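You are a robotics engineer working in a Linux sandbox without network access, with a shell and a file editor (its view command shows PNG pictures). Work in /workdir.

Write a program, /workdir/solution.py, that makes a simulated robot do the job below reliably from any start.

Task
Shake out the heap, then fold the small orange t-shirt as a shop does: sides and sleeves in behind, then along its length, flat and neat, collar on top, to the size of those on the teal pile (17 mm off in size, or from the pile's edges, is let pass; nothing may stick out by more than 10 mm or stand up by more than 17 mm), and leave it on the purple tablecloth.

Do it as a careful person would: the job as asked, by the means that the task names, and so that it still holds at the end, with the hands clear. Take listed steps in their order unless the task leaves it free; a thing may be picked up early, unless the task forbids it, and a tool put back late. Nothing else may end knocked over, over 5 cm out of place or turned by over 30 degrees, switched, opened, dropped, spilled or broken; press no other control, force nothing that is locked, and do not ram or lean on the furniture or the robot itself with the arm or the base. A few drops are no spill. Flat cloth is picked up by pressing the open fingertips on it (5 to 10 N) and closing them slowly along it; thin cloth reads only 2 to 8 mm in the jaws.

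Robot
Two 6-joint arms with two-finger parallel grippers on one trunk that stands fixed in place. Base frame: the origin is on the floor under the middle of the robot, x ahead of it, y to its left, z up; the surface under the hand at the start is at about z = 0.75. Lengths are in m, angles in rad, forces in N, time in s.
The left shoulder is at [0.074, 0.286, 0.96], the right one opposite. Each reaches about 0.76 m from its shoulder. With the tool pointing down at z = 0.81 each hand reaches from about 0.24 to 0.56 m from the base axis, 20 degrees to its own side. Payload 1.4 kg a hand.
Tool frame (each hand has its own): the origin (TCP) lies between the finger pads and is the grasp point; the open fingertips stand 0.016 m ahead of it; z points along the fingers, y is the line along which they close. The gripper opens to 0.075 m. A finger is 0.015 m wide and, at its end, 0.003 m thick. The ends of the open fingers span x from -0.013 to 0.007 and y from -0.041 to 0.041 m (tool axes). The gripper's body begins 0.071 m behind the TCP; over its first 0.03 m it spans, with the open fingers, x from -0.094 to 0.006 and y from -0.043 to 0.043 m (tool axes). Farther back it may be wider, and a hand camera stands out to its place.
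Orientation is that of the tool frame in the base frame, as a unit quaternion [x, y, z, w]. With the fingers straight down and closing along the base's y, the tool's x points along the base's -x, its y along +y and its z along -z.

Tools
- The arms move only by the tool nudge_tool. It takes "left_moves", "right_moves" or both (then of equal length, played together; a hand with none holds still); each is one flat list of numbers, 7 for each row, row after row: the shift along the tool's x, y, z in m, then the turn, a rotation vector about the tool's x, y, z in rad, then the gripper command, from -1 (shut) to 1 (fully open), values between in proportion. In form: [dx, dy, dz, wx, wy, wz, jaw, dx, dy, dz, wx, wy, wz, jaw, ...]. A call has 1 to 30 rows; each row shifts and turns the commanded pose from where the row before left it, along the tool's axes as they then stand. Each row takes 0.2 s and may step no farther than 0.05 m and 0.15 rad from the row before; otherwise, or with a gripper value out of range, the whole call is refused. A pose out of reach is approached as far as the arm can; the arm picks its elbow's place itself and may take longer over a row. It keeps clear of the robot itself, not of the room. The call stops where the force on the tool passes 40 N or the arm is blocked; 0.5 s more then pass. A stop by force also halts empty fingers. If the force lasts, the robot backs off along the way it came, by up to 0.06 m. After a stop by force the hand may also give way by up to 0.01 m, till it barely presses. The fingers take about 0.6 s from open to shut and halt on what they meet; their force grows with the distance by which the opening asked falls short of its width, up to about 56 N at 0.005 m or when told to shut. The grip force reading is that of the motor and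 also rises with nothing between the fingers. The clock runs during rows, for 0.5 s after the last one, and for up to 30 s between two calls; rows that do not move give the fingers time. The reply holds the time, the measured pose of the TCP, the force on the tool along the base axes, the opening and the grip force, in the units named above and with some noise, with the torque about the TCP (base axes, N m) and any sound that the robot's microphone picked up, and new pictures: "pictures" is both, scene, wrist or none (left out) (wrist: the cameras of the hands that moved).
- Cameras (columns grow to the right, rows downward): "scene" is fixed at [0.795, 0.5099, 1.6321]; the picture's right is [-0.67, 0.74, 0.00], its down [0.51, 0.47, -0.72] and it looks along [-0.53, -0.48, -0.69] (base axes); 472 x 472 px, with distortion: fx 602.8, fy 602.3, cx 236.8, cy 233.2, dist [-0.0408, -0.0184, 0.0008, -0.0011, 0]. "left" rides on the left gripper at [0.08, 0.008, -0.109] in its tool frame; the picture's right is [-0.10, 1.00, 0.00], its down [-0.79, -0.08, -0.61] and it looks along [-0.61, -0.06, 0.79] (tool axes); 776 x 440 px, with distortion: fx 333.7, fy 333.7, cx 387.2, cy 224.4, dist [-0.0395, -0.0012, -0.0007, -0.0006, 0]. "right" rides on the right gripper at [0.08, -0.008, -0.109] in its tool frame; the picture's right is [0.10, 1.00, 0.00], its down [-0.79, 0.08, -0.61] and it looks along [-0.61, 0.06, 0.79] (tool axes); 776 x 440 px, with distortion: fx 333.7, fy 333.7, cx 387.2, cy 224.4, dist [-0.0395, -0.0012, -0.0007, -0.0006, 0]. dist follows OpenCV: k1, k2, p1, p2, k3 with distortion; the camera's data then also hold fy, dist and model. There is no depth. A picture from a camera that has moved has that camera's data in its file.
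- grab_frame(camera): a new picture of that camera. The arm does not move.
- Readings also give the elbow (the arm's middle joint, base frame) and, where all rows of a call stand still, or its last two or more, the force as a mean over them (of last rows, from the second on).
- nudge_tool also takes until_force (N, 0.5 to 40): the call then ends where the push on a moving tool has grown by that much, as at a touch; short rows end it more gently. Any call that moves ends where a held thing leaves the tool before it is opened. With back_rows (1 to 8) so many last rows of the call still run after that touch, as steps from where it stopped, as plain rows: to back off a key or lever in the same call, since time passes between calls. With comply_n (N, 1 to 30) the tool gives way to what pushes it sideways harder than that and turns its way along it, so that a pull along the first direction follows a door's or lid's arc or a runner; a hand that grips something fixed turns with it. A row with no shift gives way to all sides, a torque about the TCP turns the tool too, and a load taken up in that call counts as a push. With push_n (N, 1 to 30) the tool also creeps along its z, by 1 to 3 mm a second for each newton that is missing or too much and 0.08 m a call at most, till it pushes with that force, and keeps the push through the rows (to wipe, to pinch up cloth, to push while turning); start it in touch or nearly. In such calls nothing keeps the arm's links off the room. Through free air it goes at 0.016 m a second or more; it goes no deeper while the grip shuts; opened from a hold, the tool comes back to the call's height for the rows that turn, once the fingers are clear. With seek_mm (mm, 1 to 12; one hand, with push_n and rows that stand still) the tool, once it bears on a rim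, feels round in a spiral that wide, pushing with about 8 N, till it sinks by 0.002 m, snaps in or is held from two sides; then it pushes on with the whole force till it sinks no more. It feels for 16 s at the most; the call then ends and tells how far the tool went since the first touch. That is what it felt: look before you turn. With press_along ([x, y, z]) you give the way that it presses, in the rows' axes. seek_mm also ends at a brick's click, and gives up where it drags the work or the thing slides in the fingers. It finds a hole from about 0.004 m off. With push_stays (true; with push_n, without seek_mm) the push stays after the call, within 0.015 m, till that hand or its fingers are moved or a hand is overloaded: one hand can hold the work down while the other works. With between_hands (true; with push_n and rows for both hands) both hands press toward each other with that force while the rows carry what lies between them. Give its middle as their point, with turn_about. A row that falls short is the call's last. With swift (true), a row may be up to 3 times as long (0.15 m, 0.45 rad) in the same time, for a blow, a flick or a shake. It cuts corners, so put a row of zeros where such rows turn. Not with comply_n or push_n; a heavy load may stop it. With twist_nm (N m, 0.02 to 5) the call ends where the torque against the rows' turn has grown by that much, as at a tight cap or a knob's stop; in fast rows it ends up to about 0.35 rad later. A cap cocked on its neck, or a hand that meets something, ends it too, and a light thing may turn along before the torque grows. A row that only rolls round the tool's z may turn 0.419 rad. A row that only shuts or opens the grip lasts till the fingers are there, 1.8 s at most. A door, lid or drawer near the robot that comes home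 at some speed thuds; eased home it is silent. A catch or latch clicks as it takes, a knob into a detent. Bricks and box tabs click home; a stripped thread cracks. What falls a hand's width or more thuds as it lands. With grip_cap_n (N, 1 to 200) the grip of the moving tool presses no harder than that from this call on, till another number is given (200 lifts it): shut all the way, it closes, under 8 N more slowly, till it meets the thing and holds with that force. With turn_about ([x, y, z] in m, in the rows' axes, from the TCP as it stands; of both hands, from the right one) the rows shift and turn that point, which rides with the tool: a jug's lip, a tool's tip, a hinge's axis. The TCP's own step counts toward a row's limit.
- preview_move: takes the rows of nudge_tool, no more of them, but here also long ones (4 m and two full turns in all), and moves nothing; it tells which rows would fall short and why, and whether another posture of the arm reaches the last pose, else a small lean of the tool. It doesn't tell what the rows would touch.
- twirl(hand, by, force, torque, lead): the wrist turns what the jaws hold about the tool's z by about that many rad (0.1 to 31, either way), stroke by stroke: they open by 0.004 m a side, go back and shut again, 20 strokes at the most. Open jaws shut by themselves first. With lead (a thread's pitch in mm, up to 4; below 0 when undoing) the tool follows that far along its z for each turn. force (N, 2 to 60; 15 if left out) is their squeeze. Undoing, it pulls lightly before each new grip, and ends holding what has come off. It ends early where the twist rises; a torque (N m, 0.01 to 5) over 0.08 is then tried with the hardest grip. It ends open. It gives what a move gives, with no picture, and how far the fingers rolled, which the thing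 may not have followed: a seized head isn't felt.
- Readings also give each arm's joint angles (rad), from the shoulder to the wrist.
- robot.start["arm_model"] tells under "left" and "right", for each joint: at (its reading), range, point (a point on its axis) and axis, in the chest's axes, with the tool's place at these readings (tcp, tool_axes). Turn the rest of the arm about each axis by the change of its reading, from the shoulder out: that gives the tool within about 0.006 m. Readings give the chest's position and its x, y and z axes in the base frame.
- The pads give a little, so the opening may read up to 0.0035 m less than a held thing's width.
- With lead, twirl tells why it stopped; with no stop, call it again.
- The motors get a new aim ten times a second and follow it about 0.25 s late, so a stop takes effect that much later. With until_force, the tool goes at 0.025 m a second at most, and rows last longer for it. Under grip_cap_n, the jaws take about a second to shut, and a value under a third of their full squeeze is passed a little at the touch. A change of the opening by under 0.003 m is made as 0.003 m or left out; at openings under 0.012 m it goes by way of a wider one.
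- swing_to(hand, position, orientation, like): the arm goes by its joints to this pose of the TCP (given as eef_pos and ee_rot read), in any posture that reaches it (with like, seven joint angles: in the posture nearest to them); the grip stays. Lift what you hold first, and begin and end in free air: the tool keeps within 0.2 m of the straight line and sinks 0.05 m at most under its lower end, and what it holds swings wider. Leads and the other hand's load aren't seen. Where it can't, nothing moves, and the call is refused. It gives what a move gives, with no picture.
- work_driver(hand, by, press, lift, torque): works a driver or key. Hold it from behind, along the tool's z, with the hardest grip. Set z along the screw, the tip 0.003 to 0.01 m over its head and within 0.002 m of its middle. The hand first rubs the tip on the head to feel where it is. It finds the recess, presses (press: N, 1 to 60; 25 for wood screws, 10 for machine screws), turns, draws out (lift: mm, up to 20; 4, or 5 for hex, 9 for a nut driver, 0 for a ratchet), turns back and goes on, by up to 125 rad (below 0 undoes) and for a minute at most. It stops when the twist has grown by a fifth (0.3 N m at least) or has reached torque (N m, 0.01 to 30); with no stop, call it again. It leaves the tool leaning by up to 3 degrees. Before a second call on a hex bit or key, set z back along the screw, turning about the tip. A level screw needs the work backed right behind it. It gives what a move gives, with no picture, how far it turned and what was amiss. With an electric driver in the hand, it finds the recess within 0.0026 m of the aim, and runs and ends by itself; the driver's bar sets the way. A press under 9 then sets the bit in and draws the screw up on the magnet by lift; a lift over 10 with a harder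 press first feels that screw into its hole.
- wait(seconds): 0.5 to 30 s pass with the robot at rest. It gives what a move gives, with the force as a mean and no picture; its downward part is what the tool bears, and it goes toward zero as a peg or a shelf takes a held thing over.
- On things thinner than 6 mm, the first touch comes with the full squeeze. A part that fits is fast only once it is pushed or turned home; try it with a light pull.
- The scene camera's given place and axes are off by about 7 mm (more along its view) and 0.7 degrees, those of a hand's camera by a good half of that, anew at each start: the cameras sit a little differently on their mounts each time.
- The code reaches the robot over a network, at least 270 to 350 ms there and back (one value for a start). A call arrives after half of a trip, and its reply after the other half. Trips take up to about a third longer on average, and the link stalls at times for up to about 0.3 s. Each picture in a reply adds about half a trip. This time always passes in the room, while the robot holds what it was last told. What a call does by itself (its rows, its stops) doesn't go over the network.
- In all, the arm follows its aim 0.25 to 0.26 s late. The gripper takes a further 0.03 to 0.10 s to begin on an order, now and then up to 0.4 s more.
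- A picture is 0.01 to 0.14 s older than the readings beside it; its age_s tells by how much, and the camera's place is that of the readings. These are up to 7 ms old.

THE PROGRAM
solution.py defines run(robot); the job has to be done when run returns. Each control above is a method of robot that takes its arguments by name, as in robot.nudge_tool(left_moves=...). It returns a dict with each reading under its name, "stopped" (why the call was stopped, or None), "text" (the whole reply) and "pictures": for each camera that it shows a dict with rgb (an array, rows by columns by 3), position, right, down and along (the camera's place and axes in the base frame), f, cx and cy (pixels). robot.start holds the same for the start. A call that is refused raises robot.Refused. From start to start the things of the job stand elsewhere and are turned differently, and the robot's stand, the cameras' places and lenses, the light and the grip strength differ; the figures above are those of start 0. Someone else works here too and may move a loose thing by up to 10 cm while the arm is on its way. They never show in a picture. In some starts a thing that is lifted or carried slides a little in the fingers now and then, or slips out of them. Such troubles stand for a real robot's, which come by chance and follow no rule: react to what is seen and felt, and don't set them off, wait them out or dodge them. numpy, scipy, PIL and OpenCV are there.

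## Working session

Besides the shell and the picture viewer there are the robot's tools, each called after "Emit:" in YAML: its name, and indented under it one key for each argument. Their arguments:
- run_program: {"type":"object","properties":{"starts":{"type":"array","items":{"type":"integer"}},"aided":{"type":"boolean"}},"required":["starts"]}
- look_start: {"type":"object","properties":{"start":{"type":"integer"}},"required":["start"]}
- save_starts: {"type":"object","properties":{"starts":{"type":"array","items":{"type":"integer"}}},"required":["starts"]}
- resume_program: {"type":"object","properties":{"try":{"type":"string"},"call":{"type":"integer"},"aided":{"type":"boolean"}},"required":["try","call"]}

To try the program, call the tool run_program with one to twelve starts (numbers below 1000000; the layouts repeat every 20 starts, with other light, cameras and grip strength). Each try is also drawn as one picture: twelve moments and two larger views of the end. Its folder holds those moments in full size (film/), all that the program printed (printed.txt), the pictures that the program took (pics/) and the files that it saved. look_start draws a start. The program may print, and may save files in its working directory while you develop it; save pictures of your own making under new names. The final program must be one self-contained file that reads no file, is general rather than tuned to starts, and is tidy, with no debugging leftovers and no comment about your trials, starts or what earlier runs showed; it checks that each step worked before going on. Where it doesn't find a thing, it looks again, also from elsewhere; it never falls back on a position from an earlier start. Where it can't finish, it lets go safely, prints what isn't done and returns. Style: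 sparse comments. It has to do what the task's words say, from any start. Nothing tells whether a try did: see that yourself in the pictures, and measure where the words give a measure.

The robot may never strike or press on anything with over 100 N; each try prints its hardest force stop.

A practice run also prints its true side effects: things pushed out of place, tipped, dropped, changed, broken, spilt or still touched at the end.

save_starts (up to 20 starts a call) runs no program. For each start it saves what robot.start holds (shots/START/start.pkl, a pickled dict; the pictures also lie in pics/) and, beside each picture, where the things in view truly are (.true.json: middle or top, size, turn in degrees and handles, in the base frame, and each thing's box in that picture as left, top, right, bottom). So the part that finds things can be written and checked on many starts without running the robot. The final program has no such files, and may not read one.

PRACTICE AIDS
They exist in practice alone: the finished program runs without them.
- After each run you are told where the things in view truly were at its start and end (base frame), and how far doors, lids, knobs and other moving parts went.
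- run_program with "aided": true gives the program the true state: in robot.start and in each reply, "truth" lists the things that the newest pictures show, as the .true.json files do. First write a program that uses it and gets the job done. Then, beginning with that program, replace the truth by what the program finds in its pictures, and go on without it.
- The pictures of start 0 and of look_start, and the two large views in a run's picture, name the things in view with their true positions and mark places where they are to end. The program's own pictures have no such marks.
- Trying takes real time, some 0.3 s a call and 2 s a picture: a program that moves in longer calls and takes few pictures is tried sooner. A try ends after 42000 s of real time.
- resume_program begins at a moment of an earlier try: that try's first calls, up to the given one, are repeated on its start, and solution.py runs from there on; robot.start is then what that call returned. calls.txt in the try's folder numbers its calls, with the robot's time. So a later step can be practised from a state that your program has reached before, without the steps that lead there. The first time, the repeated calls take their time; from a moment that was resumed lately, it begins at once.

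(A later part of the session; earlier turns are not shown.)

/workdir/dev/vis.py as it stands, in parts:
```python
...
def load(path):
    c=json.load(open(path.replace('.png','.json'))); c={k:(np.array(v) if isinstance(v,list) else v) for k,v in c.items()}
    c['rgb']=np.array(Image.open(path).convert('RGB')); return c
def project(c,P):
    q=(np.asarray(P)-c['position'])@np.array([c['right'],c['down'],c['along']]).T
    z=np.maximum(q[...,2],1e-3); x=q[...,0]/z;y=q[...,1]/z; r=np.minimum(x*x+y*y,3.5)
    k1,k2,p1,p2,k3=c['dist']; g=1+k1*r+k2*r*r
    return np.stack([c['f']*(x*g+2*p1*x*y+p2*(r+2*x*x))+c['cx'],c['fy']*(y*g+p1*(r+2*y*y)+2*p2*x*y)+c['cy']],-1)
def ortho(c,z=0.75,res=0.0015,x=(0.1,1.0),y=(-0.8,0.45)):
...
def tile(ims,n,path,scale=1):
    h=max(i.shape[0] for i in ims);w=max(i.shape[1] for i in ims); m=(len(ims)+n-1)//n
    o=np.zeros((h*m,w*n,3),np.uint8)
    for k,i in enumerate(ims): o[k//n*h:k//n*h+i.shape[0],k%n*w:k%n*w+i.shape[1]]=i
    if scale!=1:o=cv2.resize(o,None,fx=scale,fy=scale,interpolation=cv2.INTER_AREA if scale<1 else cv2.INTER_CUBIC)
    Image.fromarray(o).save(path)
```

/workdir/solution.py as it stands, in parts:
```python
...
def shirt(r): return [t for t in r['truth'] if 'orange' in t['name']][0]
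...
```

```bash
cd /workdir/runs; grep -v -e truth -e '^left_' -e '^right_' -e ^chest 004_start1/printed.txt | cut -c1-330; for s in 3 7 9; do grep -A1 -e '] press' -e '] close' -e '] up' 004_start$s/printed.txt; done; cd ../dev; python3 -c "
import pickle
for t,r in pickle.load(open('../runs/004_start1/log.pkl','rb')):
    print(t,[l for l in r['text'].split('\n') if not l.startswith(('left_','right_','chest','time'))], [k for k in r if not k.startswith(('left','right','chest'))])
from vis import *
import glob
ims=[]
for s in [1,3,7,9]:
    ims+=[load(f)['rgb'] for f in sorted(glob.glob(f'../runs/004_start{s}/pics/*left.png'))[1:4]]
tile(ims,3,'../pics/a.png',0.75)
"
```

```text
wall 1798722083.4740238
2
[     1|   1.5] above stop=None
    l p=[0.3355 0.2168 0.9178] e=[-0.4618  1.9556 -2.2   ] er=[0.6 0.1 0.3] F=[3.2, -0.6, 0.2] w=0.049 g=0.1
    r p=[ 0.3482 -0.2985  0.9893] e=[-1.8  1.5 -0.7] er=[ 0.   0.  -0.3] F=[-2.3, 0.5, -1.2] w=0.0749 g=0.0
[    10|   3.4] down stop=None
    l p=[0.3347 0.2155 0.7849] e=[-1.2618  0.6556 -0.1   ] er=[ 0.5 -0.1  0.2] F=[-0.7, 0.6, 2.4] w=0.049 g=0.1
    r p=[ 0.3485 -0.2983  0.9896] e=[-1.5  1.7 -0.4] er=[ 0.  -0.1 -0.3] F=[0.2, 0.1, -1.1] w=0.0749 g=0.0
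[    35|   5.5] press stop=None
    l p=[0.3354 0.2153 0.7732] e=[ -0.5618   0.4556 -11.8   ] er=[0.5 0.  0.1] F=[-0.5, 0.1, 2.5] w=0.049 g=0.1
    r p=[ 0.3486 -0.2983  0.9897] e=[-1.4  1.7 -0.3] er=[ 0.  -0.1 -0.3] F=[1.2, -0.7, -0.3] w=0.0749 g=0.0
time: 5.5
left joints allow a turn about the tool's z of: [2.443, -1.745]
[    63|   8.2] close stop=None
    l p=[0.334  0.2131 0.7673] e=[ -1.9618  -1.7444 -17.7   ] er=[-0.1  0.3  0.1] F=[1.3, 0.1, 10.1] w=0.0019 g=57.2
    r p=[ 0.3486 -0.2983  0.9898] e=[-1.4  1.7 -0.2] er=[ 0.  -0.1 -0.3] F=[0.9, 0.0, -0.5] w=0.0749 g=0.1
time: 8.2
left joints allow a turn about the tool's z of: [2.443, -1.745]
[    81|  10.2] up stop=None
    l p=[0.3351 0.2143 0.8283] e=[ -0.8618  -0.5444 -21.7   ] er=[-0.1  0.2  0.2] F=[0.4, 0.4, -1.2] w=0.0486 g=0.0
    r p=[ 0.3487 -0.2983  0.9898] e=[-1.3  1.7 -0.2] er=[ 0.  -0.1 -0.3] F=[-0.6, -0.6, -1.4] w=0.0749 g=0.0
[    91|  12.2] lift stop=None
    l p=[0.3773 0.0962 0.9787] e=[ -2.7  -3.8 -21.3] er=[-0.7  0.1 -0.2] F=[-1.2, 2.4, -0.3] w=0.0486 g=0.1
    r p=[ 0.3487 -0.2982  0.9897] e=[-1.3  1.8 -0.3] er=[ 0.  -0.1 -0.3] F=[0.2, 0.0, -0.3] w=0.0749 g=0.1
[    95|  14.8] lift2 stop=None
    l p=[ 0.3621 -0.007   1.2721] e=[  2.1  23.  -87.9] er=[ 6.5 11.7  4.9] F=[1.4, -1.1, 2.1] w=0.0486 g=0.1
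    r p=[ 0.3146 -0.3713  1.0318] e=[ 14.6  28.7 -18.2] er=[ -9.6  11.7 -20.1] F=[1.7, -0.8, 1.4] w=0.0749 g=0.1
[    99|  18.2] over stop=None
    l p=[ 0.3779 -0.1982  1.036 ] e=[ -22.1   51.8 -114. ] er=[ 6.3 11.1  5.1] F=[-3.4, 4.4, -1.3] w=0.0486 g=0.0
    r p=[ 0.2671 -0.5096  1.0604] e=[-32.9  40.4  10.4] er=[ -9.1  11.5 -19.4] F=[-1.4, 1.7, -2.6] w=0.0749 g=0.2
[   101|  21.2] lay stop=None
    l p=[0.292  0.0713 0.8283] e=[-88.   71.3 -71.7] er=[ 6.2 11.1  5.1] F=[-0.2, 0.2, 1.0] w=0.0486 g=0.1
    r p=[ 0.2672 -0.5097  1.0605] e=[-32.8  40.3  10.5] er=[ -9.1  11.5 -19.4] F=[-0.4, 0.4, -1.8] w=0.0749 g=0.1
[   116|  23.4] lay stop=stopped in row 6 (left hand): the force on the tool passed its limit at 44 N (the readings are from after the stop); the commanded pose is now the measured one
    l p=[0.2458 0.2413 0.7659] e=[-114.2   41.3  -34.1] er=[2.4 9.1 3.4] F=[-1.4, 0.8, 4.2] w=0.0486 g=0.1
    r p=[ 0.2673 -0.5095  1.0606] e=[-32.7  40.5  10.6] er=[ -9.1  11.5 -19.4] F=[0.2, 0.2, -1.0] w=0.0749 g=0.1
[   127|  24.6] open stop=None
    l p=[0.2435 0.2325 0.7676] e=[-116.5   32.5  -32.4] er=[-0.5 10.1  4.3] F=[0.3, -6.4, 13.9] w=0.0739 g=0.1
    r p=[ 0.2672 -0.5096  1.0606] e=[-32.8  40.4  10.6] er=[ -9.1  11.5 -19.4] F=[-0.7, 0.2, 0.3] w=0.0749 g=0.0
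[   141|  27.4] look stop=None
    l p=[0.1264 0.1268 0.9814] e=[-73.6  26.8 -18.6] er=[2.4 8.7 3.1] F=[-0.8, 1.7, -0.2] w=0.0746 g=0.1
    r p=[ 0.2729 -0.1568  0.9641] e=[ 72.9  43.2 -35.9] er=[ -9.1  11.1 -19.3] F=[-3.0, -2.3, -1.0] w=0.0749 g=0.0
wall 1798722224.8306928
[    40|   5.7] press stop=None
    l p=[0.4207 0.1388 0.7802] e=[ 0.6256  1.2926 -4.8   ] er=[ 0.1 -0.5  0.2] F=[1.2, -0.2, 4.1] w=0.049 g=0.4
--
[   154|  13.1] close stop=None
    l p=[0.4211 0.1364 0.7763] e=[ 1.0256 -1.1074 -8.7   ] er=[-0.8  0.1  0.3] F=[-1.8, 0.2, 8.3] w=0.0078 g=27.0
--
[   172|  14.9] up stop=None
    l p=[0.4184 0.1366 0.8364] e=[ -1.6744  -0.9074 -13.6   ] er=[-0.2  0.2  0.1] F=[2.9, -0.9, -0.5] w=0.0487 g=0.1
[    44|   5.5] press stop=None
    l p=[0.2897 0.1505 0.7789] e=[-1.8521  0.138  -6.1   ] er=[0.  0.1 0. ] F=[-2.0, 0.7, 3.2] w=0.0489 g=0.2
--
[   166|  13.4] close stop=None
    l p=[0.2884 0.15   0.773 ] e=[ -3.1521  -0.362  -12.    ] er=[0.  0.7 0. ] F=[0.1, 0.0, 6.7] w=0.0081 g=18.4
--
[   186|  15.4] up stop=None
    l p=[0.2904 0.1488 0.8336] e=[ -1.1521  -1.562  -16.4   ] er=[-0.2  0.1 -0.2] F=[0.7, -0.1, -1.1] w=0.0489 g=0.1
[    41|   5.5] press stop=None
    l p=[0.4082 0.0673 0.7792] e=[-0.3297 -1.0796 -5.8   ] er=[-0.1  0.2  0.2] F=[0.5, 0.0, 4.7] w=0.049 g=0.1
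--
[   202|  18.3] close stop=None
    l p=[0.4069 0.0699 0.7718] e=[ -1.6297   1.5204 -13.2   ] er=[ 0.5  0.3 -0.1] F=[2.7, -2.0, 9.0] w=0.0045 g=56.1
--
[   219|  20.1] up stop=None
    l p=[0.409  0.0681 0.8315] e=[  0.4703  -0.2796 -18.5   ] er=[ 0.1  0.1 -0.2] F=[2.2, 0.0, -0.6] w=0.0486 g=0.1
above ["left joints allow a turn about the tool's z of: [2.443, -1.745]", "right joints allow a turn about the tool's z of: [2.094, -2.094]"] ['stopped', 'text', 'time', 'truth', 'pictures']
down ["left joints allow a turn about the tool's z of: [2.443, -1.745]"] ['stopped', 'text', 'time', 'truth', 'pictures']
press ["left joints allow a turn about the tool's z of: [2.443, -1.745]"] ['stopped', 'text', 'time', 'truth', 'pictures']
close ["left joints allow a turn about the tool's z of: [2.443, -1.745]"] ['stopped', 'text', 'time', 'truth', 'pictures']
up ["left joints allow a turn about the tool's z of: [2.443, -1.745]"] ['stopped', 'text', 'time', 'truth', 'pictures']
lift ["left joints allow a turn about the tool's z of: [2.443, -1.745]"] ['stopped', 'text', 'time', 'truth', 'pictures']
lift2 ['right hand out of reach, approached as far as the arm can: row 9 (row 9: joint 4 at its end (1 is at the shoulder); short by 0.012 m and 0.14 rad)', "left joints allow a turn about the tool's z of: [2.094, -1.92]", "right joints allow a turn about the tool's z of: [3.665, -0.524]"] ['stopped', 'text', 'time', 'truth', 'pictures']
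over ["left joints allow a turn about the tool's z of: [2.269, -1.92]", "right joints allow a turn about the tool's z of: [2.618, -1.571]"] ['stopped', 'text', 'time', 'truth', 'pictures']
lay ["left joints allow a turn about the tool's z of: [2.269, -1.92]"] ['stopped', 'text', 'time', 'truth', 'pictures']
lay ["left joints allow a turn about the tool's z of: [1.571, -2.094]", 'stops so far: 1, the hardest at 44 N', 'stopped in row 6 (left hand): the force on the tool passed its limit at 44 N (the readings are from after the stop); the commanded pose is now the measured one'] ['stopped', 'text', 'time', 'stops so far', 'stopped in row 6 (left hand)', 'truth', 'pictures']
open ["left joints allow a turn about the tool's z of: [1.396, -2.094]", 'stops so far: 1, the hardest at 44 N'] ['stopped', 'text', 'time', 'stops so far', 'truth', 'pictures']
look ["left joints allow a turn about the tool's z of: [3.316, -1.047]", "right joints allow a turn about the tool's z of: [1.222, -2.967]", 'stops so far: 1, the hardest at 44 N'] ['stopped', 'text', 'time', 'stops so far', 'truth', 'pictures']
```

View /workdir/pics/a.png

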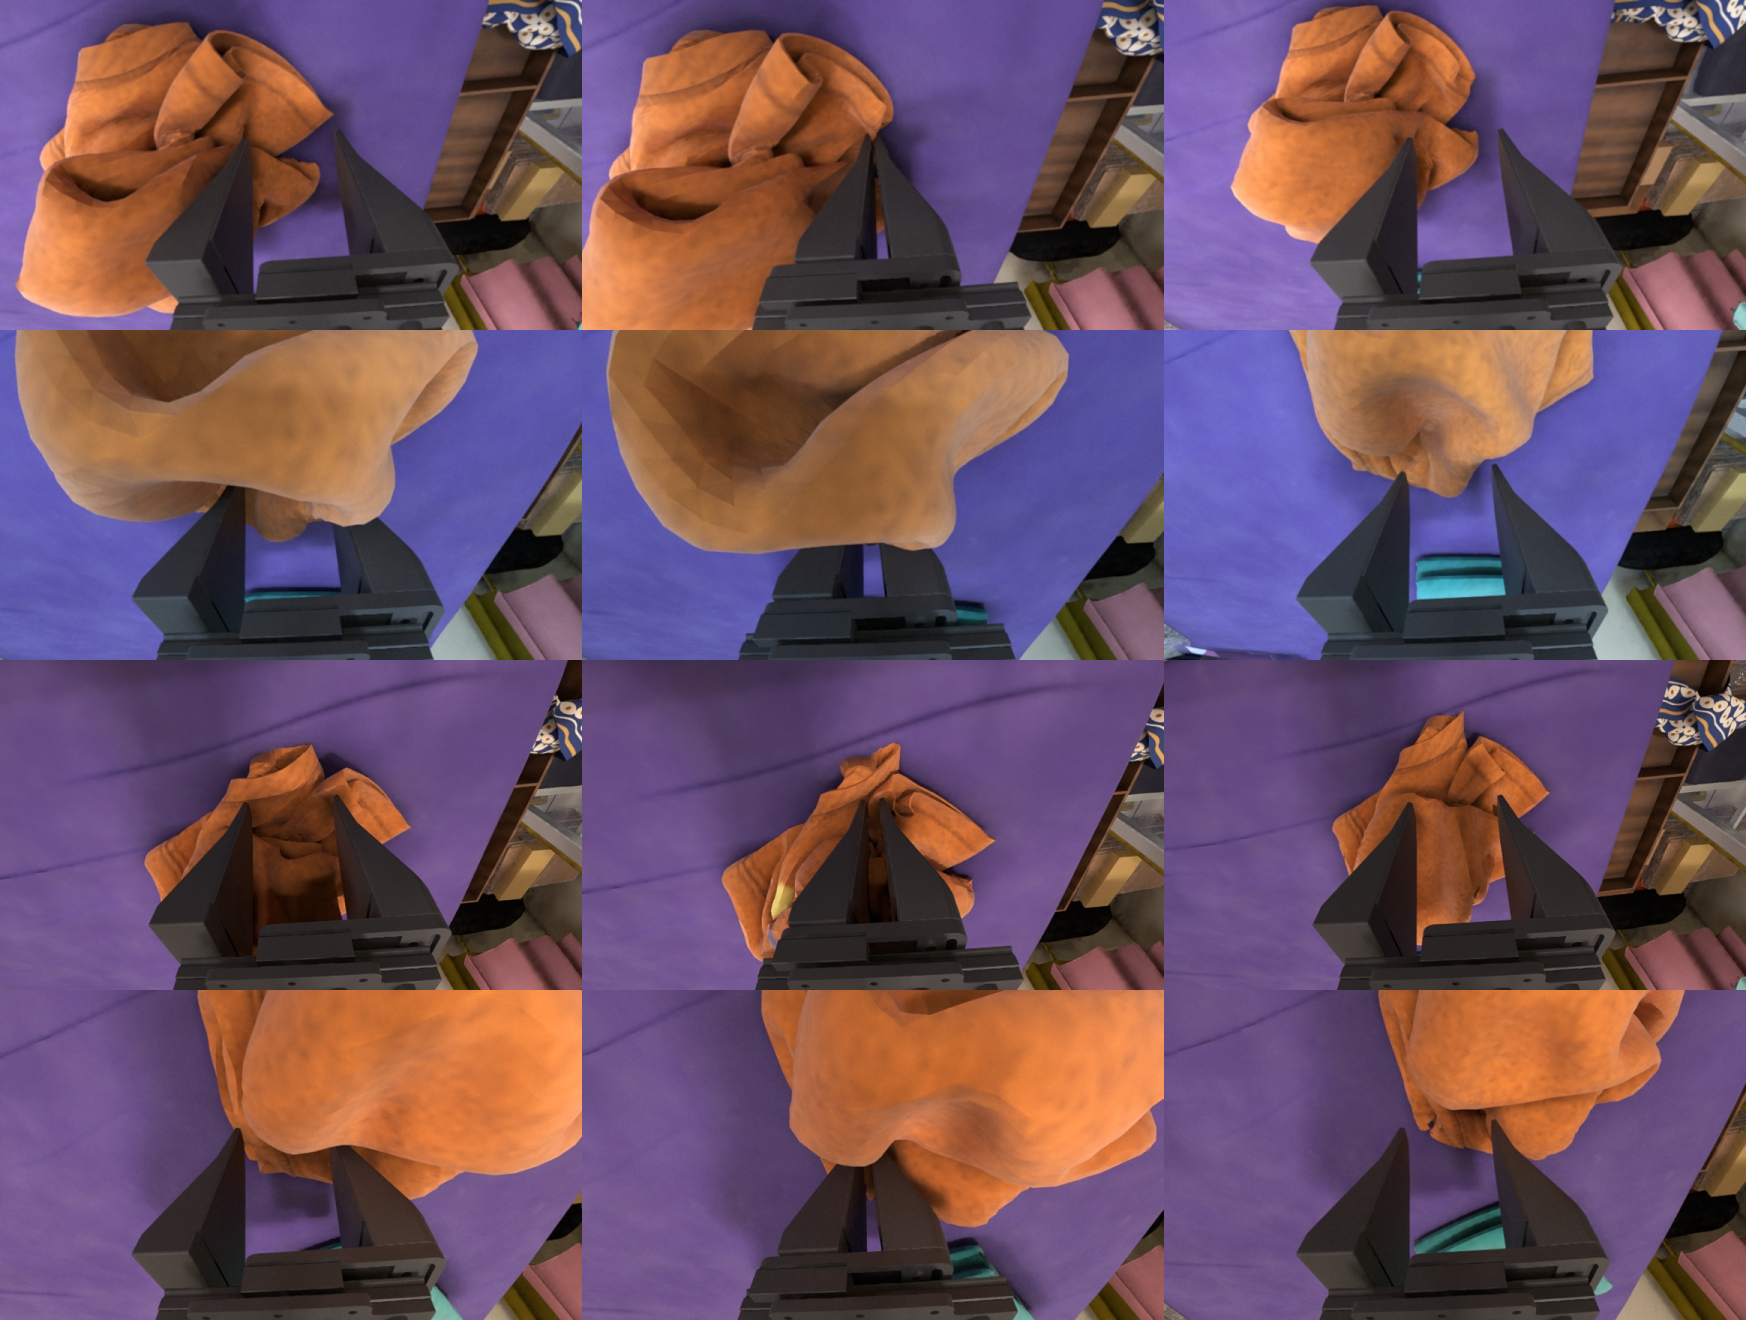

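```bash
cd /workdir/dev && cat > m_kin.py <<'EOF'
import cv2
import numpy as np
from scipy import ndimage, sparse
from scipy.optimize import least_squares, minimize
from scipy.spatial import cKDTree
from scipy.spatial.transform import Rotation

HANDS = ("left", "right")
SIDE = {"left": 1, "right": -1}
OTHER = {"left": "right", "right": "left"}
DOWN = np.diag([-1.0, 1.0, -1.0])
UP = np.array([0.0, 0.0, 1.0])
TIP = 0.016


def unit(v):
    return np.asarray(v, float) / max(np.linalg.norm(v), 1e-9)


def turn(vector):
    return cv2.Rodrigues(np.asarray(vector, float))[0]


def turn_of(matrix):
    return Rotation.from_matrix(matrix).as_rotvec()


def across(v):
    return np.array([-v[1], v[0]])


def heading(v):
    return np.arctan2(v[1], v[0])


def wrap(angle):
    return (angle + np.pi) % (2 * np.pi) - np.pi


def at(xy, z):
    return np.array([xy[0], xy[1], z], float)


class Arm:
    """Geometry of one arm. Postures are (yaw, shoulder, elbow, pitch, swivel, roll)."""

    def __init__(self, model, chest):
        used = [i for i, axis in enumerate(model["axis"]) if any(axis)]
        self.used = used
        self.axes = np.array([unit(model["axis"][i]) for i in used])
        self.points = np.array(model["point"])[used] + chest
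        self.tcp = np.array(model["tcp"]) + chest
        self.tool = Rotation.from_matrix(np.array(model["tool_axes"]).T).as_matrix()
        self.zero = np.array(model["at"])[used]
        self.limits = np.array(model["range"])[used]
        square = np.array([0, 0, np.pi / 2, 0, np.pi / 2, 0])
        self.tcp, self.tool, self.points, self.axes = self.chain(square)
        self.zero = square
        self.signs = np.sign(self.axes.sum(axis=1))
        wrist = np.array([self.points[4, 0], *self.points[5, 1:]])
        self.wrist_to_tcp = self.tool.T @ (self.tcp - wrist)
        self.links = [complex(*(b - a)[[0, 2]]) for a, b in zip(self.points[:4], [*self.points[1:4], wrist])]
        self.base = self.points[0, :2]

    def chain(self, q):
        rot, shift, points, axes = np.eye(3), np.zeros(3), [], []
        for axis, point, angle in zip(self.axes, self.points, q - self.zero):
            points.append(rot @ point + shift)
            axes.append(rot @ axis)
            rot = rot @ turn(axis * angle)
            shift = points[-1] - rot @ point
        return rot @ self.tcp + shift, rot @ self.tool, np.array(points), np.array(axes)

    def posture(self, p, rot, margin=0.06):
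        wrist = p - rot @ self.wrist_to_tcp
        yaw = heading(wrist[:2] - self.base)
        m = turn(-yaw * UP) @ rot @ self.tool.T
        pitch = np.arctan2(-m[2, 0], m[0, 0])
        hip, upper, fore, hand = self.links
        goal = complex(np.linalg.norm(wrist[:2] - self.base), wrist[2] - self.points[0, 2])
        goal -= hip + hand * np.exp(-1j * pitch)
        cos_bend = (abs(goal) ** 2 - abs(upper) ** 2 - abs(fore) ** 2) / (2 * abs(upper * fore))
        if not -1 < cos_bend < np.cos(0.2 + 4 * margin):
            return None
        elbow = np.arccos(cos_bend) - np.angle(upper / fore)
        shoulder = np.angle((upper + fore * np.exp(-1j * elbow)) / goal)
        q = self.zero + self.signs * [yaw, shoulder, elbow, wrap(pitch - shoulder - elbow),
                                      np.arcsin(np.clip(m[1, 0], -1, 1)), np.arctan2(-m[1, 2], m[1, 1])]
        inside = np.all((q > self.limits[:, 0] + margin) & (q < self.limits[:, 1] - margin))
        return q if inside else None
EOF
cat > t_kin.py <<'EOF'
from m_kin import *
import pickle,time
np.set_printoptions(precision=3,suppress=True,linewidth=200)
for s in [0,5,12]:
    d=pickle.load(open(f'/workdir/shots/{s}/start.pkl','rb'))
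    for h in HANDS:
        a=Arm(d['arm_model'][h],d['chest position'])
        q=a.posture(np.array(d[h+'_eef_pos']),Rotation.from_quat(d[h+'_ee_rot']).as_matrix())
        print(q,np.array(d[h+'_joint angles'])[a.used])
        e=[]
        for i in range(500):
            q=np.random.uniform(a.limits[:,0],a.limits[:,1]); p,R=a.chain(q)[:2]; q2=a.posture(p,R)
            if q2 is not None: p2,R2=a.chain(q2)[:2]; e.append([np.linalg.norm(p-p2),np.linalg.norm(turn_of(R.T@R2))])
        print(len(e),np.max(e,0))
# view search
import vis
from PIL import Image
for s,name in [(1,'open')]:
    c=vis.load('../runs/003_start1/pics/000_left.png')
EOF
python3 t_kin.py; python3 -c "
from vis import *
import glob
fs=sorted(glob.glob('../runs/004_start1/pics/*left.png')); print(fs)
a=load(fs[2])['rgb']
m=np.median([load('../shots/%d/pics/000_left.png'%i)['rgb'] for i in range(20)],0).astype(np.uint8)
m2=np.median([load('../shots/%d/pics/000_right.png'%i)['rgb'] for i in range(20)],0).astype(np.uint8)
ims=[a,m,m2]
for im in ims:
    for x in range(0,776,50):
        for y in range(0,440,50): cv2.circle(im,(x,y),1,(0,255,0),-1)
tile(ims,2,'../pics/a.png')
for i in range(0,20,3): print(open('../shots/%d/pics/000_left.json'%i).read()[150:])
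"
```

```text
[0.768 0.298 1.559 1.28  1.562 0.764] [0.768 0.297 1.56  1.279 1.562 0.764]
292 [0. 0.]
[0.504 0.213 1.668 1.256 1.566 0.5  ] [0.504 0.211 1.669 1.257 1.566 0.501]
296 [0. 0.]
[0.774 0.308 1.454 1.374 1.574 0.768] [0.775 0.309 1.454 1.374 1.574 0.77 ]
281 [0. 0.]
[0.494 0.192 1.588 1.359 1.566 0.49 ] [0.494 0.192 1.588 1.36  1.566 0.49 ]
281 [0. 0.]
[0.764 0.289 1.572 1.277 1.564 0.758] [0.763 0.286 1.573 1.276 1.564 0.759]
271 [0. 0.]
None [0.473 0.168 1.477 1.494 1.566 0.468]
292 [0. 0.]
['../runs/004_start1/pics/000_left.png', '../runs/004_start1/pics/002_left.png', '../runs/004_start1/pics/005_left.png', '../runs/004_start1/pics/006_left.png', '../runs/004_start1/pics/009_left.png', '../runs/004_start1/pics/010_left.png', '../runs/004_start1/pics/015_left.png']
333.7, "cx": 387.2, "cy": 224.4, "fy": 333.7, "dist": [-0.0395, -0.0012, -0.0007, -0.0006, 0], "model": "radial", "age_s": 0.056}
.7, "cx": 387.2, "cy": 224.4, "fy": 333.7, "dist": [-0.0395, -0.0012, -0.0007, -0.0006, 0], "model": "radial", "age_s": 0.054}
333.7, "cx": 387.2, "cy": 224.4, "fy": 333.7, "dist": [-0.0395, -0.0012, -0.0007, -0.0006, 0], "model": "radial", "age_s": 0.038}
33.7, "cx": 387.2, "cy": 224.4, "fy": 333.7, "dist": [-0.0395, -0.0012, -0.0007, -0.0006, 0], "model": "radial", "age_s": 0.045}
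 333.7, "cx": 387.2, "cy": 224.4, "fy": 333.7, "dist": [-0.0395, -0.0012, -0.0007, -0.0006, 0], "model": "radial", "age_s": 0.03}
: 333.7, "cx": 387.2, "cy": 224.4, "fy": 333.7, "dist": [-0.0395, -0.0012, -0.0007, -0.0006, 0], "model": "radial", "age_s": 0.046}
: 333.7, "cx": 387.2, "cy": 224.4, "fy": 333.7, "dist": [-0.0395, -0.0012, -0.0007, -0.0006, 0], "model": "radial", "age_s": 0.11}
```

View /workdir/pics/a.png

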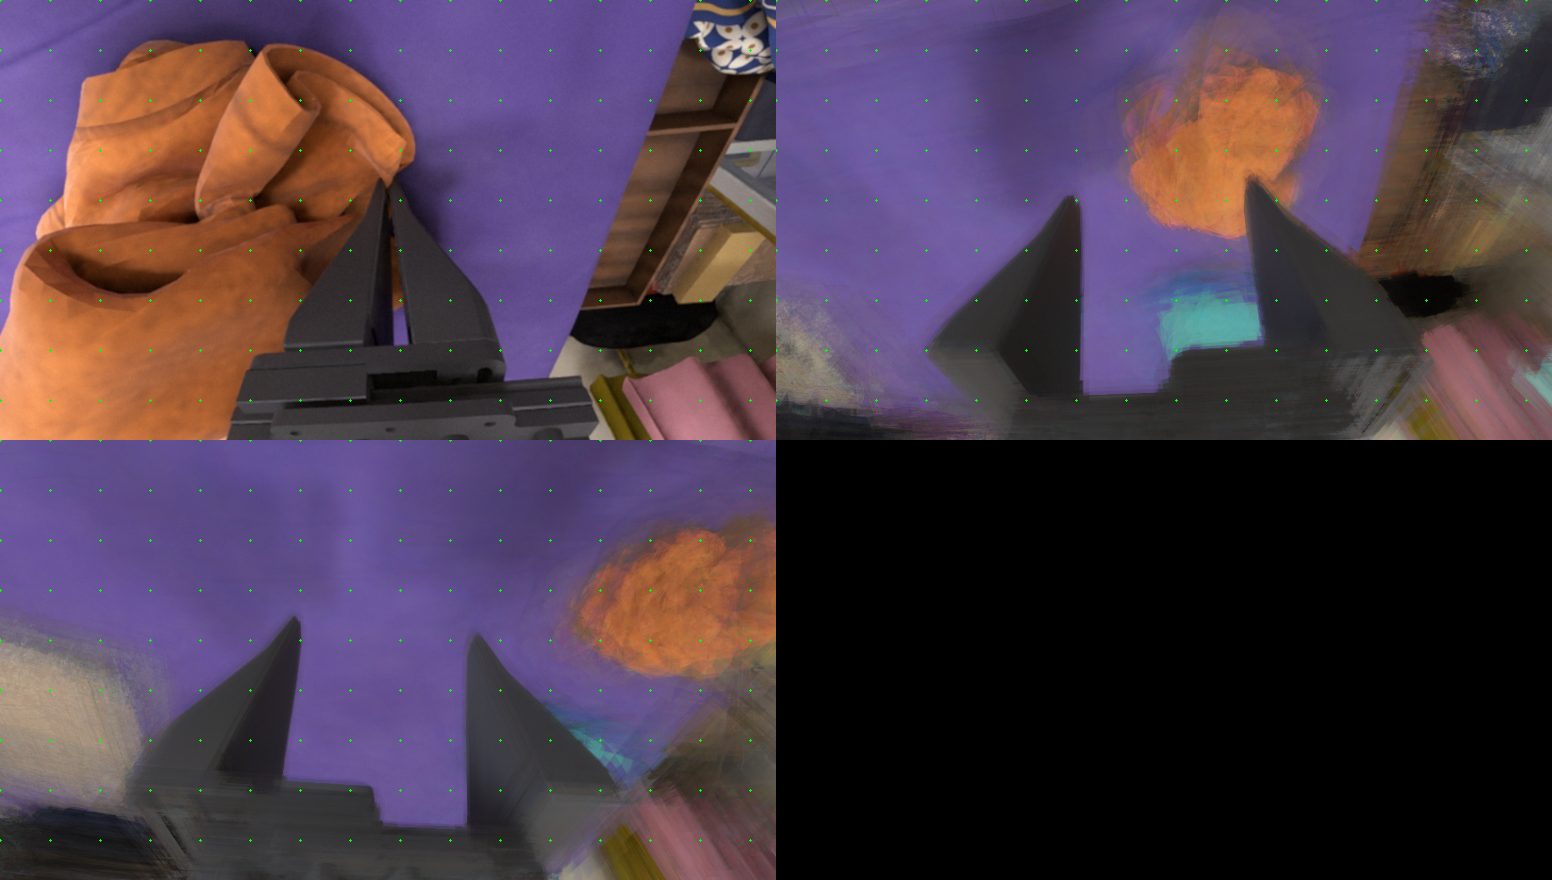

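```bash
cd /workdir/dev && cat > t_view.py <<'EOF'
from m_kin import *
import pickle,vis
np.set_printoptions(precision=3,suppress=True,linewidth=200)
d=pickle.load(open(f'/workdir/shots/0/start.pkl','rb'))
X,Y=np.meshgrid(np.arange(0.18,0.76,0.025),np.arange(-0.52,0.25,0.025)); P=np.stack([X,Y,X*0+0.75],-1).reshape(-1,3)
P=P[~((P[:,0]>0.58)&(P[:,1]>0.02))]
mask=np.ones((440,776),np.uint8); cv2.fillPoly(mask,[np.array([[220,440],[245,350],[280,340],[290,300],[385,170],[490,290],[505,370],[590,375],[615,440]])],0)
rng=np.random.default_rng(0); ims=[]
for h in HANDS:
    a=Arm(d['arm_model'][h],d['chest position']); c=d['pictures'][h]
    p0=np.array(d[h+'_eef_pos']);R0=Rotation.from_quat(d[h+'_ee_rot']).as_matrix()
    Rm=R0.T@np.array([c['right'],c['down'],c['along']]).T; pm=R0.T@(c['position']-p0)
    def cam(q):
        p,R=a.chain(q)[:2]; Rc=R@Rm
        return dict(c,position=p+R@pm,right=Rc[:,0],down=Rc[:,1],along=Rc[:,2]),p,R
    def score(q):
        k,p,R=cam(q)
        if p[2]<0.95 or a.posture(p,R,0.07) is None or p[0]<0.1: return -1
        uv=vis.project(k,P); dv=P-k['position']; ok=(uv[:,0]>0)&(uv[:,0]<775)&(uv[:,1]>0)&(uv[:,1]<439)&(dv@k['along']>0.05)
        ok[ok]=mask[uv[ok,1].astype(int),uv[ok,0].astype(int)]>0
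        return np.mean(ok*(-dv[:,2]/np.linalg.norm(dv,axis=1))**1.0)
    Q=rng.uniform([-1.2,-1,0.3,-0.5,0.1,-2],[1.2,1,2.5,1.46,3.04,2],(6000,6)); S=np.array([score(q) for q in Q])
    for i in np.argsort(-S)[:8]:
        q=Q[i];s=S[i]
        for it in range(1500):
            q2=np.clip(q+rng.normal(size=6)*rng.choice([0.03,0.1,0.2]),a.limits[:,0]+0.08,a.limits[:,1]-0.08); s2=score(q2)
            if s2>s:q,s=q2,s2
        k,p,R=cam(q); print(h,round(s,3),q,'tcp',p,'cam',k['position'],k['along'])
        k['rgb']=np.dstack([mask*200+40]*3); ims.append(vis.ortho(k,res=0.004))
vis.tile(ims,4,'../pics/a.png')
EOF
python3 t_view.py
```

```text
left 0.833 [-0.045 -0.103  0.805  1.37   0.654  1.979] tcp [0.306 0.154 1.395] cam [0.205 0.19  1.477] [ 0.749 -0.238 -0.619]
left 0.776 [ 0.74  -0.268  0.824  1.456  1.529 -1.979] tcp [0.27  0.153 1.367] cam [0.261 0.26  1.447] [ 0.035 -0.803 -0.595]
left 0.748 [ 0.433 -0.38   0.901  1.456  1.264 -1.979] tcp [0.258 0.195 1.367] cam [0.244 0.31  1.435] [ 0.072 -0.86  -0.506]
left 0.776 [ 0.813 -0.293  0.845  1.456  1.587 -1.973] tcp [0.26  0.151 1.367] cam [0.251 0.258 1.448] [ 0.03  -0.797 -0.603]
left 0.817 [ 1.605 -0.061  0.88   1.456  2.163 -1.979] tcp [ 0.176 -0.002  1.326] cam [0.175 0.071 1.438] [-0.023 -0.536 -0.844]
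left 0.834 [-0.094  0.043  0.733  1.401  0.644  1.979] tcp [0.36  0.17  1.374] cam [0.267 0.204 1.465] [ 0.689 -0.218 -0.691]
left 0.834 [-0.032 -0.048  0.824  1.34   0.668  1.979] tcp [0.334 0.153 1.38 ] cam [0.237 0.189 1.466] [ 0.72  -0.236 -0.653]
left 0.802 [ 1.512 -0.198  0.921  1.45   2.076 -1.979] tcp [0.191 0.047 1.344] cam [0.193 0.131 1.448] [-0.05  -0.62  -0.783]
right 0.765 [ 0.429 -0.543  1.078  1.456  1.316  1.861] tcp [ 0.177 -0.156  1.348] cam [ 0.058 -0.155  1.412] [ 0.877 -0.02  -0.479]
right 0.742 [ 0.034 -0.379  1.167  1.456  1.847 -1.373] tcp [ 0.285 -0.379  1.275] cam [ 0.183 -0.431  1.349] [ 0.749  0.397 -0.53 ]
right 0.787 [ 1.467 -0.516  1.575  1.456  2.234 -1.979] tcp [ 0.214 -0.121  1.226] cam [ 0.198 -0.163  1.354] [ 0.097  0.308 -0.946]
right 0.784 [ 1.379 -0.458  1.525  1.429  2.2   -1.979] tcp [ 0.229 -0.115  1.231] cam [ 0.213 -0.159  1.358] [ 0.096  0.323 -0.941]
right 0.782 [ 1.544 -0.329  1.492  1.456  2.257 -1.979] tcp [ 0.203 -0.064  1.217] cam [ 0.188 -0.094  1.349] [ 0.093  0.214 -0.972]
right 0.744 [-0.535 -0.32   1.138  1.456  1.373 -1.649] tcp [ 0.282 -0.444  1.266] cam [ 0.18  -0.499  1.336] [ 0.751  0.423 -0.507]
right 0.78 [ 1.36  -0.153  1.293  1.456  2.203 -1.96 ] tcp [ 0.248 -0.047  1.229] cam [ 0.235 -0.079  1.36 ] [ 0.083  0.239 -0.967]
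right 0.753 [ 0.092 -0.448  1.095  1.452  1.017  1.771] tcp [ 0.224 -0.16   1.34 ] cam [ 0.11  -0.159  1.415] [ 0.833 -0.027 -0.553]
```

View /workdir/pics/a.png

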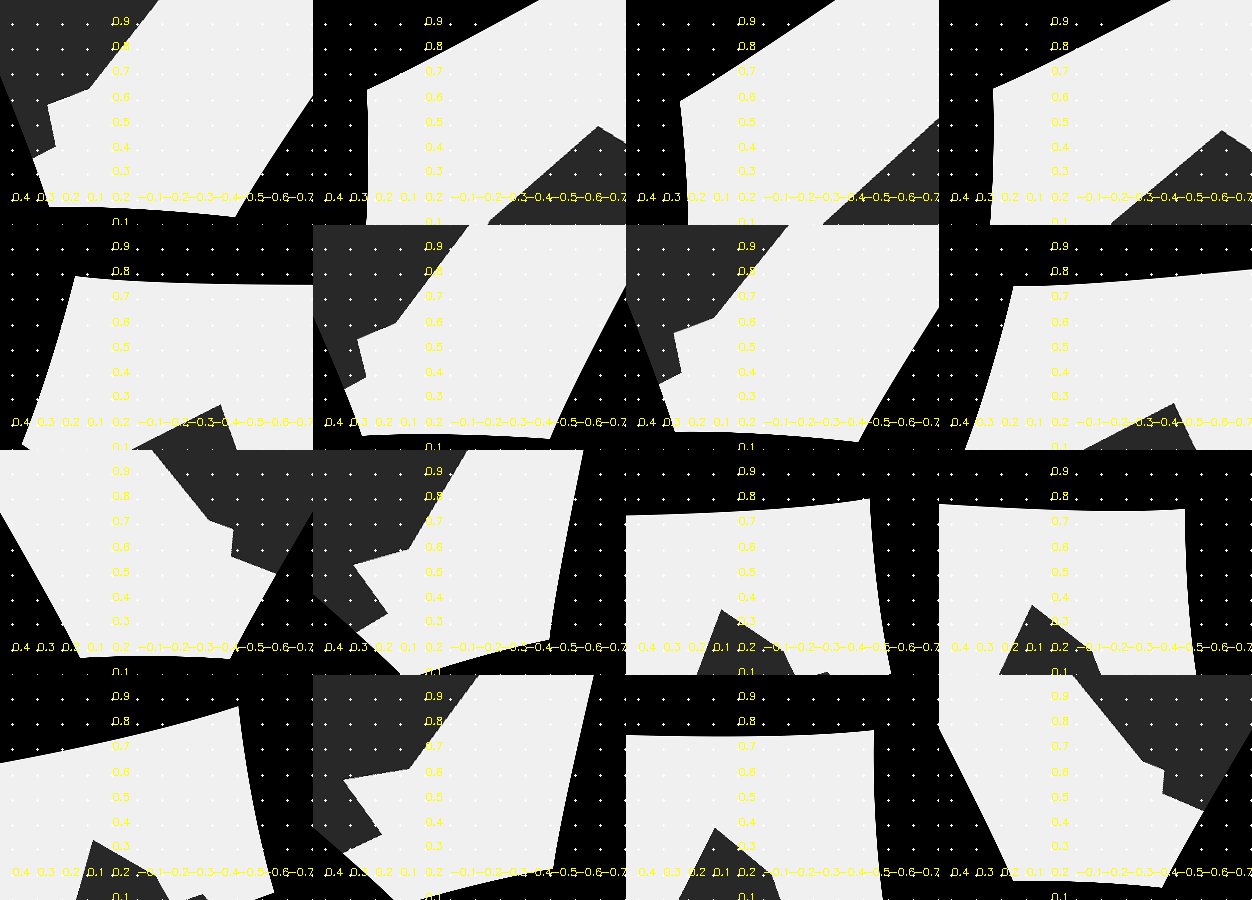

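```bash
cd /workdir/dev && cat > m_rig.py <<'EOF'


class Setback(Exception):
    """A step did not work; the hands have to let go and look again."""


def grip_frame(yaw, lean=0.0):
    """Fingers down, the hand's camera facing along yaw, the fingertips leaning that way."""
    return turn(yaw * UP) @ turn([0, -lean, 0]) @ DOWN


def jaw_for(width):
    return float(np.clip(2 * width / 0.075 - 1, -1, 1))


class Rig:
    """Moves both arms through poses given in the base frame."""

    def __init__(self, robot):
        self.robot = robot
        self.state = robot.start
        self.arms = {h: Arm(self.state["arm_model"][h], self.state["chest position"]) for h in HANDS}
        self.aim = {h: self.pose(h) for h in HANDS}
        self.jaw = {h: jaw_for(self.width(h)) if self.width(h) > 0.012 else -1.0 for h in HANDS}

    def pose(self, hand):
        return np.array(self.state[hand + "_eef_pos"]), Rotation.from_quat(self.state[hand + "_ee_rot"]).as_matrix()

    def joints(self, hand):
        return np.array(self.state[hand + "_joint angles"])[self.arms[hand].used]

    def width(self, hand):
        return self.state[hand + "_width"]

    def play(self, paths, **options):
        """Runs rows of (position, rotation, jaw); tells whether all of them were reached."""
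        count = max(map(len, paths.values()))
        for first in range(0, count, 30):
            moves = {}
            for hand, path in paths.items():
                rows = []
                for p, rot, jaw in (path + path[-1:] * (count - len(path)))[first:first + 30]:
                    p0, rot0 = self.aim[hand]
                    rows += [*rot0.T @ (p - p0), *turn_of(rot0.T @ rot), jaw]
                    self.aim[hand], self.jaw[hand] = (p, rot), jaw
                moves[hand + "_moves"] = [float(x) for x in rows]
            self.state = self.robot.nudge_tool(**moves, **options)
            short = bool(self.state["stopped"]) or "short by" in self.state["text"]
            for hand in paths:
                (p, rot), (p0, rot0) = self.pose(hand), self.aim[hand]
                astray = np.linalg.norm(p - p0) > 0.03 or np.linalg.norm(turn_of(rot0.T @ rot)) > 0.12
                if short or astray or "push_n" in options:
                    self.aim[hand] = p, rot
                short |= astray and "push_n" not in options
            if short:
                return False
        return True

    def reachable(self, hand, p, rot):
        """The given rotation, leant outward just enough for the arm to reach p."""
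        arm = self.arms[hand]
        axis = np.cross(unit(at(p[:2] - arm.base, 0)), UP)
        for lean in np.radians(np.arange(0, 130, 1.5)):
            if arm.posture(p, turn(axis * lean) @ rot) is not None:
                return turn(axis * lean) @ rot
        raise Setback(f"the {hand} hand cannot reach {np.round(p, 2)}")

    def follow(self, tracks, step, jaws=None, **options):
        """Thins out finely sampled poses to rows of at most the given step and runs them."""
        swing = 0.42 if options.get("swift") else 0.14
        paths = {h: [(*self.aim[h], (jaws or {}).get(h, self.jaw[h]))] for h in tracks}

        def stride(i):
            return max(max(np.linalg.norm(t[i][0] - paths[h][-1][0]) / step,
                           np.linalg.norm(turn_of(paths[h][-1][1].T @ t[i][1])) / swing) for h, t in tracks.items())

        count = len(next(iter(tracks.values())))
        for i in range(count):
            if i == count - 1 or stride(i + 1) > 1:
                parts = max(1, int(np.ceil(stride(i))))
                for hand, track in tracks.items():
                    (p0, rot0, jaw), (p, rot) = paths[hand][-1], track[i]
                    paths[hand] += [(p0 + (p - p0) * s, rot0 @ turn(turn_of(rot0.T @ rot) * s), jaw)
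                                    for s in np.arange(1, parts + 1) / parts]
        return self.play({h: path[1:] for h, path in paths.items()}, **options)

    def move(self, ways, step=0.048, jaws=None, **options):
        """Straight lines through each hand's waypoints (position, wished rotation), in step with each other."""
        ways = {h: [self.aim[h], *way] for h, way in ways.items()}
        tracks = {h: [] for h in ways}
        for k in range(1, len(next(iter(ways.values())))):
            span = max(np.linalg.norm(w[k][0] - w[k - 1][0]) + 0.3 * np.linalg.norm(turn_of(w[k - 1][1].T @ w[k][1]))
                       for w in ways.values())
            for hand, way in ways.items():
                (p0, rot0), (p1, rot1) = way[k - 1], way[k]
                way[k] = p1, rot1 = p1, self.reachable(hand, p1, rot1)
                for s in np.linspace(0, 1, 2 + int(span / 0.005))[1:]:
                    p = p0 + (p1 - p0) * s
                    tracks[hand].append((p, self.reachable(hand, p, rot0 @ turn(turn_of(rot0.T @ rot1) * s))))
        if not self.follow(tracks, step, jaws, **options):
            raise Setback("a move was cut short: " + (self.state["stopped"] or "out of reach"))

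    def swing(self, postures, jaws=None):
        """Goes by the joints, through free air."""
        tracks = {h: [self.arms[h].chain(q)[:2] for q in np.linspace(self.joints(h), goal, 120)[1:]]
                  for h, goal in postures.items()}
        if not self.follow(tracks, 0.048, jaws):
            raise Setback("a swing was cut short: " + (self.state["stopped"] or "out of reach"))
EOF
cat > devtools.py <<'EOF'


import os, pickle, time, traceback, json
np.set_printoptions(precision=3, suppress=True, linewidth=200)
_LOG = open('log.txt', 'a', buffering=1)
def log(*a): print(*a, file=_LOG)
class Spy:
    def __init__(s, robot):
        s.r = robot; s.start = dict(robot.start); s.Refused = robot.Refused; s.n = 0; s.t0 = time.time(); s.rec = []; s.shirt = None; s.tag = ''
        if 'arm_model' not in s.start:
            s.start['arm_model'] = pickle.load(open('/workdir/shots/0/start.pkl', 'rb'))['arm_model']
        s.see(s.start)
    def see(s, r):
        for t in r.get('truth') or []:
            if 'orange' in t['name']: s.shirt = t; return t
    def __getattr__(s, name):
        def f(**k):
            r = getattr(s.r, name)(**k); s.n += 1; t = s.see(r)
            o = f"#{s.n} [{time.time()-s.t0:5.0f}|{r.get('time',0):6.1f}] {name[:5]} {s.tag} " + ' '.join(f"{a}={len(b)//7 if a.endswith('moves') else b}" for a, b in k.items())
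            for h in HANDS:
                if h + '_moves' in k: o += f" | {h[0]} {np.array(r[h+'_eef_pos'])} F={r[h+'_wrist_force']} w={r[h+'_width']*1000:.1f} g={r[h+'_grip_force']}"
            extra = [l for l in r['text'].split('\n') if not l.startswith(('left_', 'right_', 'chest', 'time', 'left joints', 'right joints'))]
            log(o, *extra)
            if t and name == 'grab_frame': log('      truth', t['own_corners'], t.get('neck'), t['lies_open'], t['top_z'])
            s.rec.append((s.n, name, k, s.tag, {a: ({c: {x: y for x, y in p.items() if x != 'rgb'} for c, p in b.items()} if a == 'pictures' else b) for a, b in r.items()}))
            return r
        return f
    def save(s): pickle.dump(s.rec, open('rec.pkl', 'wb'))
def layout(robot):
    p = (robot.start['pictures'].get('scene') or robot.grab_frame(camera='scene')['pictures']['scene'])['position']
    return int(np.argmin([np.linalg.norm(p - json.load(open(f'/workdir/shots/{i}/pics/000_scene.json'))['position']) for i in range(20)]))
EOF
cat > e1.py <<'EOF'
VIEW={'left':np.array([-0.05,-0.05,0.8,1.37,0.65,1.97]),'right':np.array([-0.3,-0.05,0.8,1.37,0.65,1.97])}
def look(rig,hands=HANDS):
    rig.swing({h:VIEW[h] for h in hands},{h:-1 for h in hands})
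    for h in hands: rig.robot.grab_frame(camera=h)
def frame_for(rig,h,xy,inward):
    arm=rig.arms[h]
    for lean in np.radians([0,10,20,30,40,50]):
      for dy in np.radians([0,15,-15,30,-30]):
        for yaw in (heading(inward)+dy,heading(inward)+np.pi+dy):
            for sg in (1,-1):
                R=grip_frame(yaw,lean*sg)
                if all(arm.posture(at(xy,z),R,0.1) is not None for z in (0.76,0.88)): return R
    raise Setback('no frame %s %s'%(h,xy))
def pinch(rig,goals,opening=0.05):
    R={h:frame_for(rig,h,*g) for h,g in goals.items()}; j=jaw_for(opening)
    rig.swing({h:rig.arms[h].posture(at(g[0],0.88),R[h]) for h,g in goals.items()},{h:j for h in goals})
    rig.move({h:[(at(g[0],0.772),R[h])] for h,g in goals.items()},step=0.03,pictures='wrist')
    rig.play({h:[(*rig.aim[h],x) for x in [j]*5+list(np.linspace(j,jaw_for(0.014),7)[1:])+[-1]] for h in goals},push_n=6,pictures='wrist')
    rig.move({h:[(at(g[0],0.83),R[h])] for h,g in goals.items()},step=0.03,pictures='wrist')
    for h in goals: rig.aim[h]=rig.pose(h)
def radial(rig,h,p): return np.array(p,float),grip_frame(heading(np.array(p[:2])-rig.arms[h].base))
def hang(rig,h,xy):
    rig.move({h:[radial(rig,h,at(rig.aim[h][0],1.05)),radial(rig,h,at(xy,1.36))]})
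    p,R=rig.aim[h]; rows=[]
    for i in range(3): rows+=[(p-0.09*UP,R,-1),(p,R,-1)]
    rig.play({h:rows},swift=True)
    rig.robot.grab_frame(camera='scene')
def run(robot):
    k=layout(robot); robot=Spy(robot); rig=Rig(robot); log(os.getcwd(),k)
    try:
        if k in (0,2,5,8):
            log(robot.preview_move(left_moves=[0,0,0.01,0,0,0,1])['text'])
            rng=np.random.default_rng(k)
            for i in range(22):
                Q={}
                for h in HANDS:
                    while True:
                        if i<8: q=VIEW[h]+(i not in(0,7))*rng.uniform(-1,1,6)*[0.3,0.3,0.3,0.1,0.3,0.5]+(i not in(0,7))*np.array([0,0,0.2,0,0.2,-0.5]); p,R=rig.arms[h].chain(q)[:2]
                        else:
                            p=np.array([rng.uniform(0.25,0.6),SIDE[h]*rng.uniform(0.15,0.35)-0.08,rng.uniform(0.9,1.0)]); R=grip_frame(rng.uniform(-1.4,1.4),rng.uniform(-0.3,0.4))
                        q=rig.arms[h].posture(p,R,0.08)
                        if q is not None and SIDE[h]*(p[1]+0.06)>0.13: break
                    Q[h]=q
                rig.swing(Q,{h:-1 for h in HANDS})
                rig.play({h:[(*rig.aim[h],-1)] for h in HANDS},pictures='wrist')
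            return
        t=robot.shirt; C=np.array(t['own_corners']); c=np.array(t['centre'])
        pt=[C[2],C[3],np.array(t['neck']),C[0]][{1:0,4:0,3:1,6:1,7:2,10:2,9:3,11:3}[k]]; d=unit((c-pt)[:2])
        rig.swing({'right':VIEW['right']},{'right':-1})
        pinch(rig,{'left':(pt[:2]+0.015*d,d)})
        robot.tag='hang1'
        rig.swing({'right':VIEW['right']+[-0.5,0,0,0,0,0]})
        hang(rig,'left',(0.36,-0.06)); t=robot.shirt; L=1.36-min(c[2] for c in t['own_corners']); log('L',L)
        rig.move({'left':[radial(rig,'left',p) for p in [(0.38,-0.1,min(1.33,0.76+L)),(0.38,0.05,0.75+L-0.18),(0.38,0.24,max(0.9,0.75+L-0.33))]]})
        look(rig,['right']); C=np.array(robot.shirt['own_corners']); i1=np.argmin(C[:,1]); d=unit(rig.aim['left'][0][:2]-C[i1,:2]); log('take',i1)
        pinch(rig,{'right':(C[i1,:2]+0.018*d,d)})
        rig.move({'left':[radial(rig,'left',(0.38,0.15,1.05))],'right':[radial(rig,'right',(0.38,-0.2,1.1))]})
        rig.play({'left':[(*rig.aim['left'],1)]})
        rig.swing({'left':VIEW['left']+[-0.7,0,0,0,0,0]})
        robot.tag='hang2'
        hang(rig,'right',(0.36,0.04)); t=robot.shirt; L=1.36-min(c[2] for c in t['own_corners']); log('L',L)
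        rig.move({'right':[radial(rig,'right',p) for p in [(0.38,0.08,min(1.33,0.76+L)),(0.38,-0.08,0.75+L-0.18),(0.38,-0.32,max(0.9,0.75+L-0.36))]]})
        look(rig,['left']); C=np.array(robot.shirt['own_corners']); i2=np.argmax(C[:,1]); d=unit(rig.aim['right'][0][:2]-C[i2,:2]); log('take',i2)
        pinch(rig,{'left':(C[i2,:2]+0.018*d,d)})
        robot.tag='spread'; S=L-0.04
        def both(pts,S): return {h:[(np.array([x,-0.13+SIDE[h]*S/2,z]),grip_frame(-SIDE[h]*np.pi/2,0.3)) for x,z in pts] for h in HANDS}
        rig.move(both([(0.38,1.1)],S))
        rig.play({h:[(rig.aim[h][0]-dz*UP,rig.aim[h][1],-1) for dz in [0.08,0]*3] for h in HANDS},swift=True,pictures='both')
        rig.move(both([(0.28,1.03),(0.38,0.88),(0.47,0.79)],S),step=0.035)
        rig.play({h:[(*rig.aim[h],0.3)] for h in HANDS})
        rig.move(both([(0.47,0.9)],S+0.08))
        look(rig); robot.grab_frame(camera='scene')
    except Exception: log(traceback.format_exc())
    finally: robot.save()
EOF
cat m_kin.py m_rig.py devtools.py e1.py > ../solution.py; python3 -m py_compile ../solution.py
```

```text
(no output)
```

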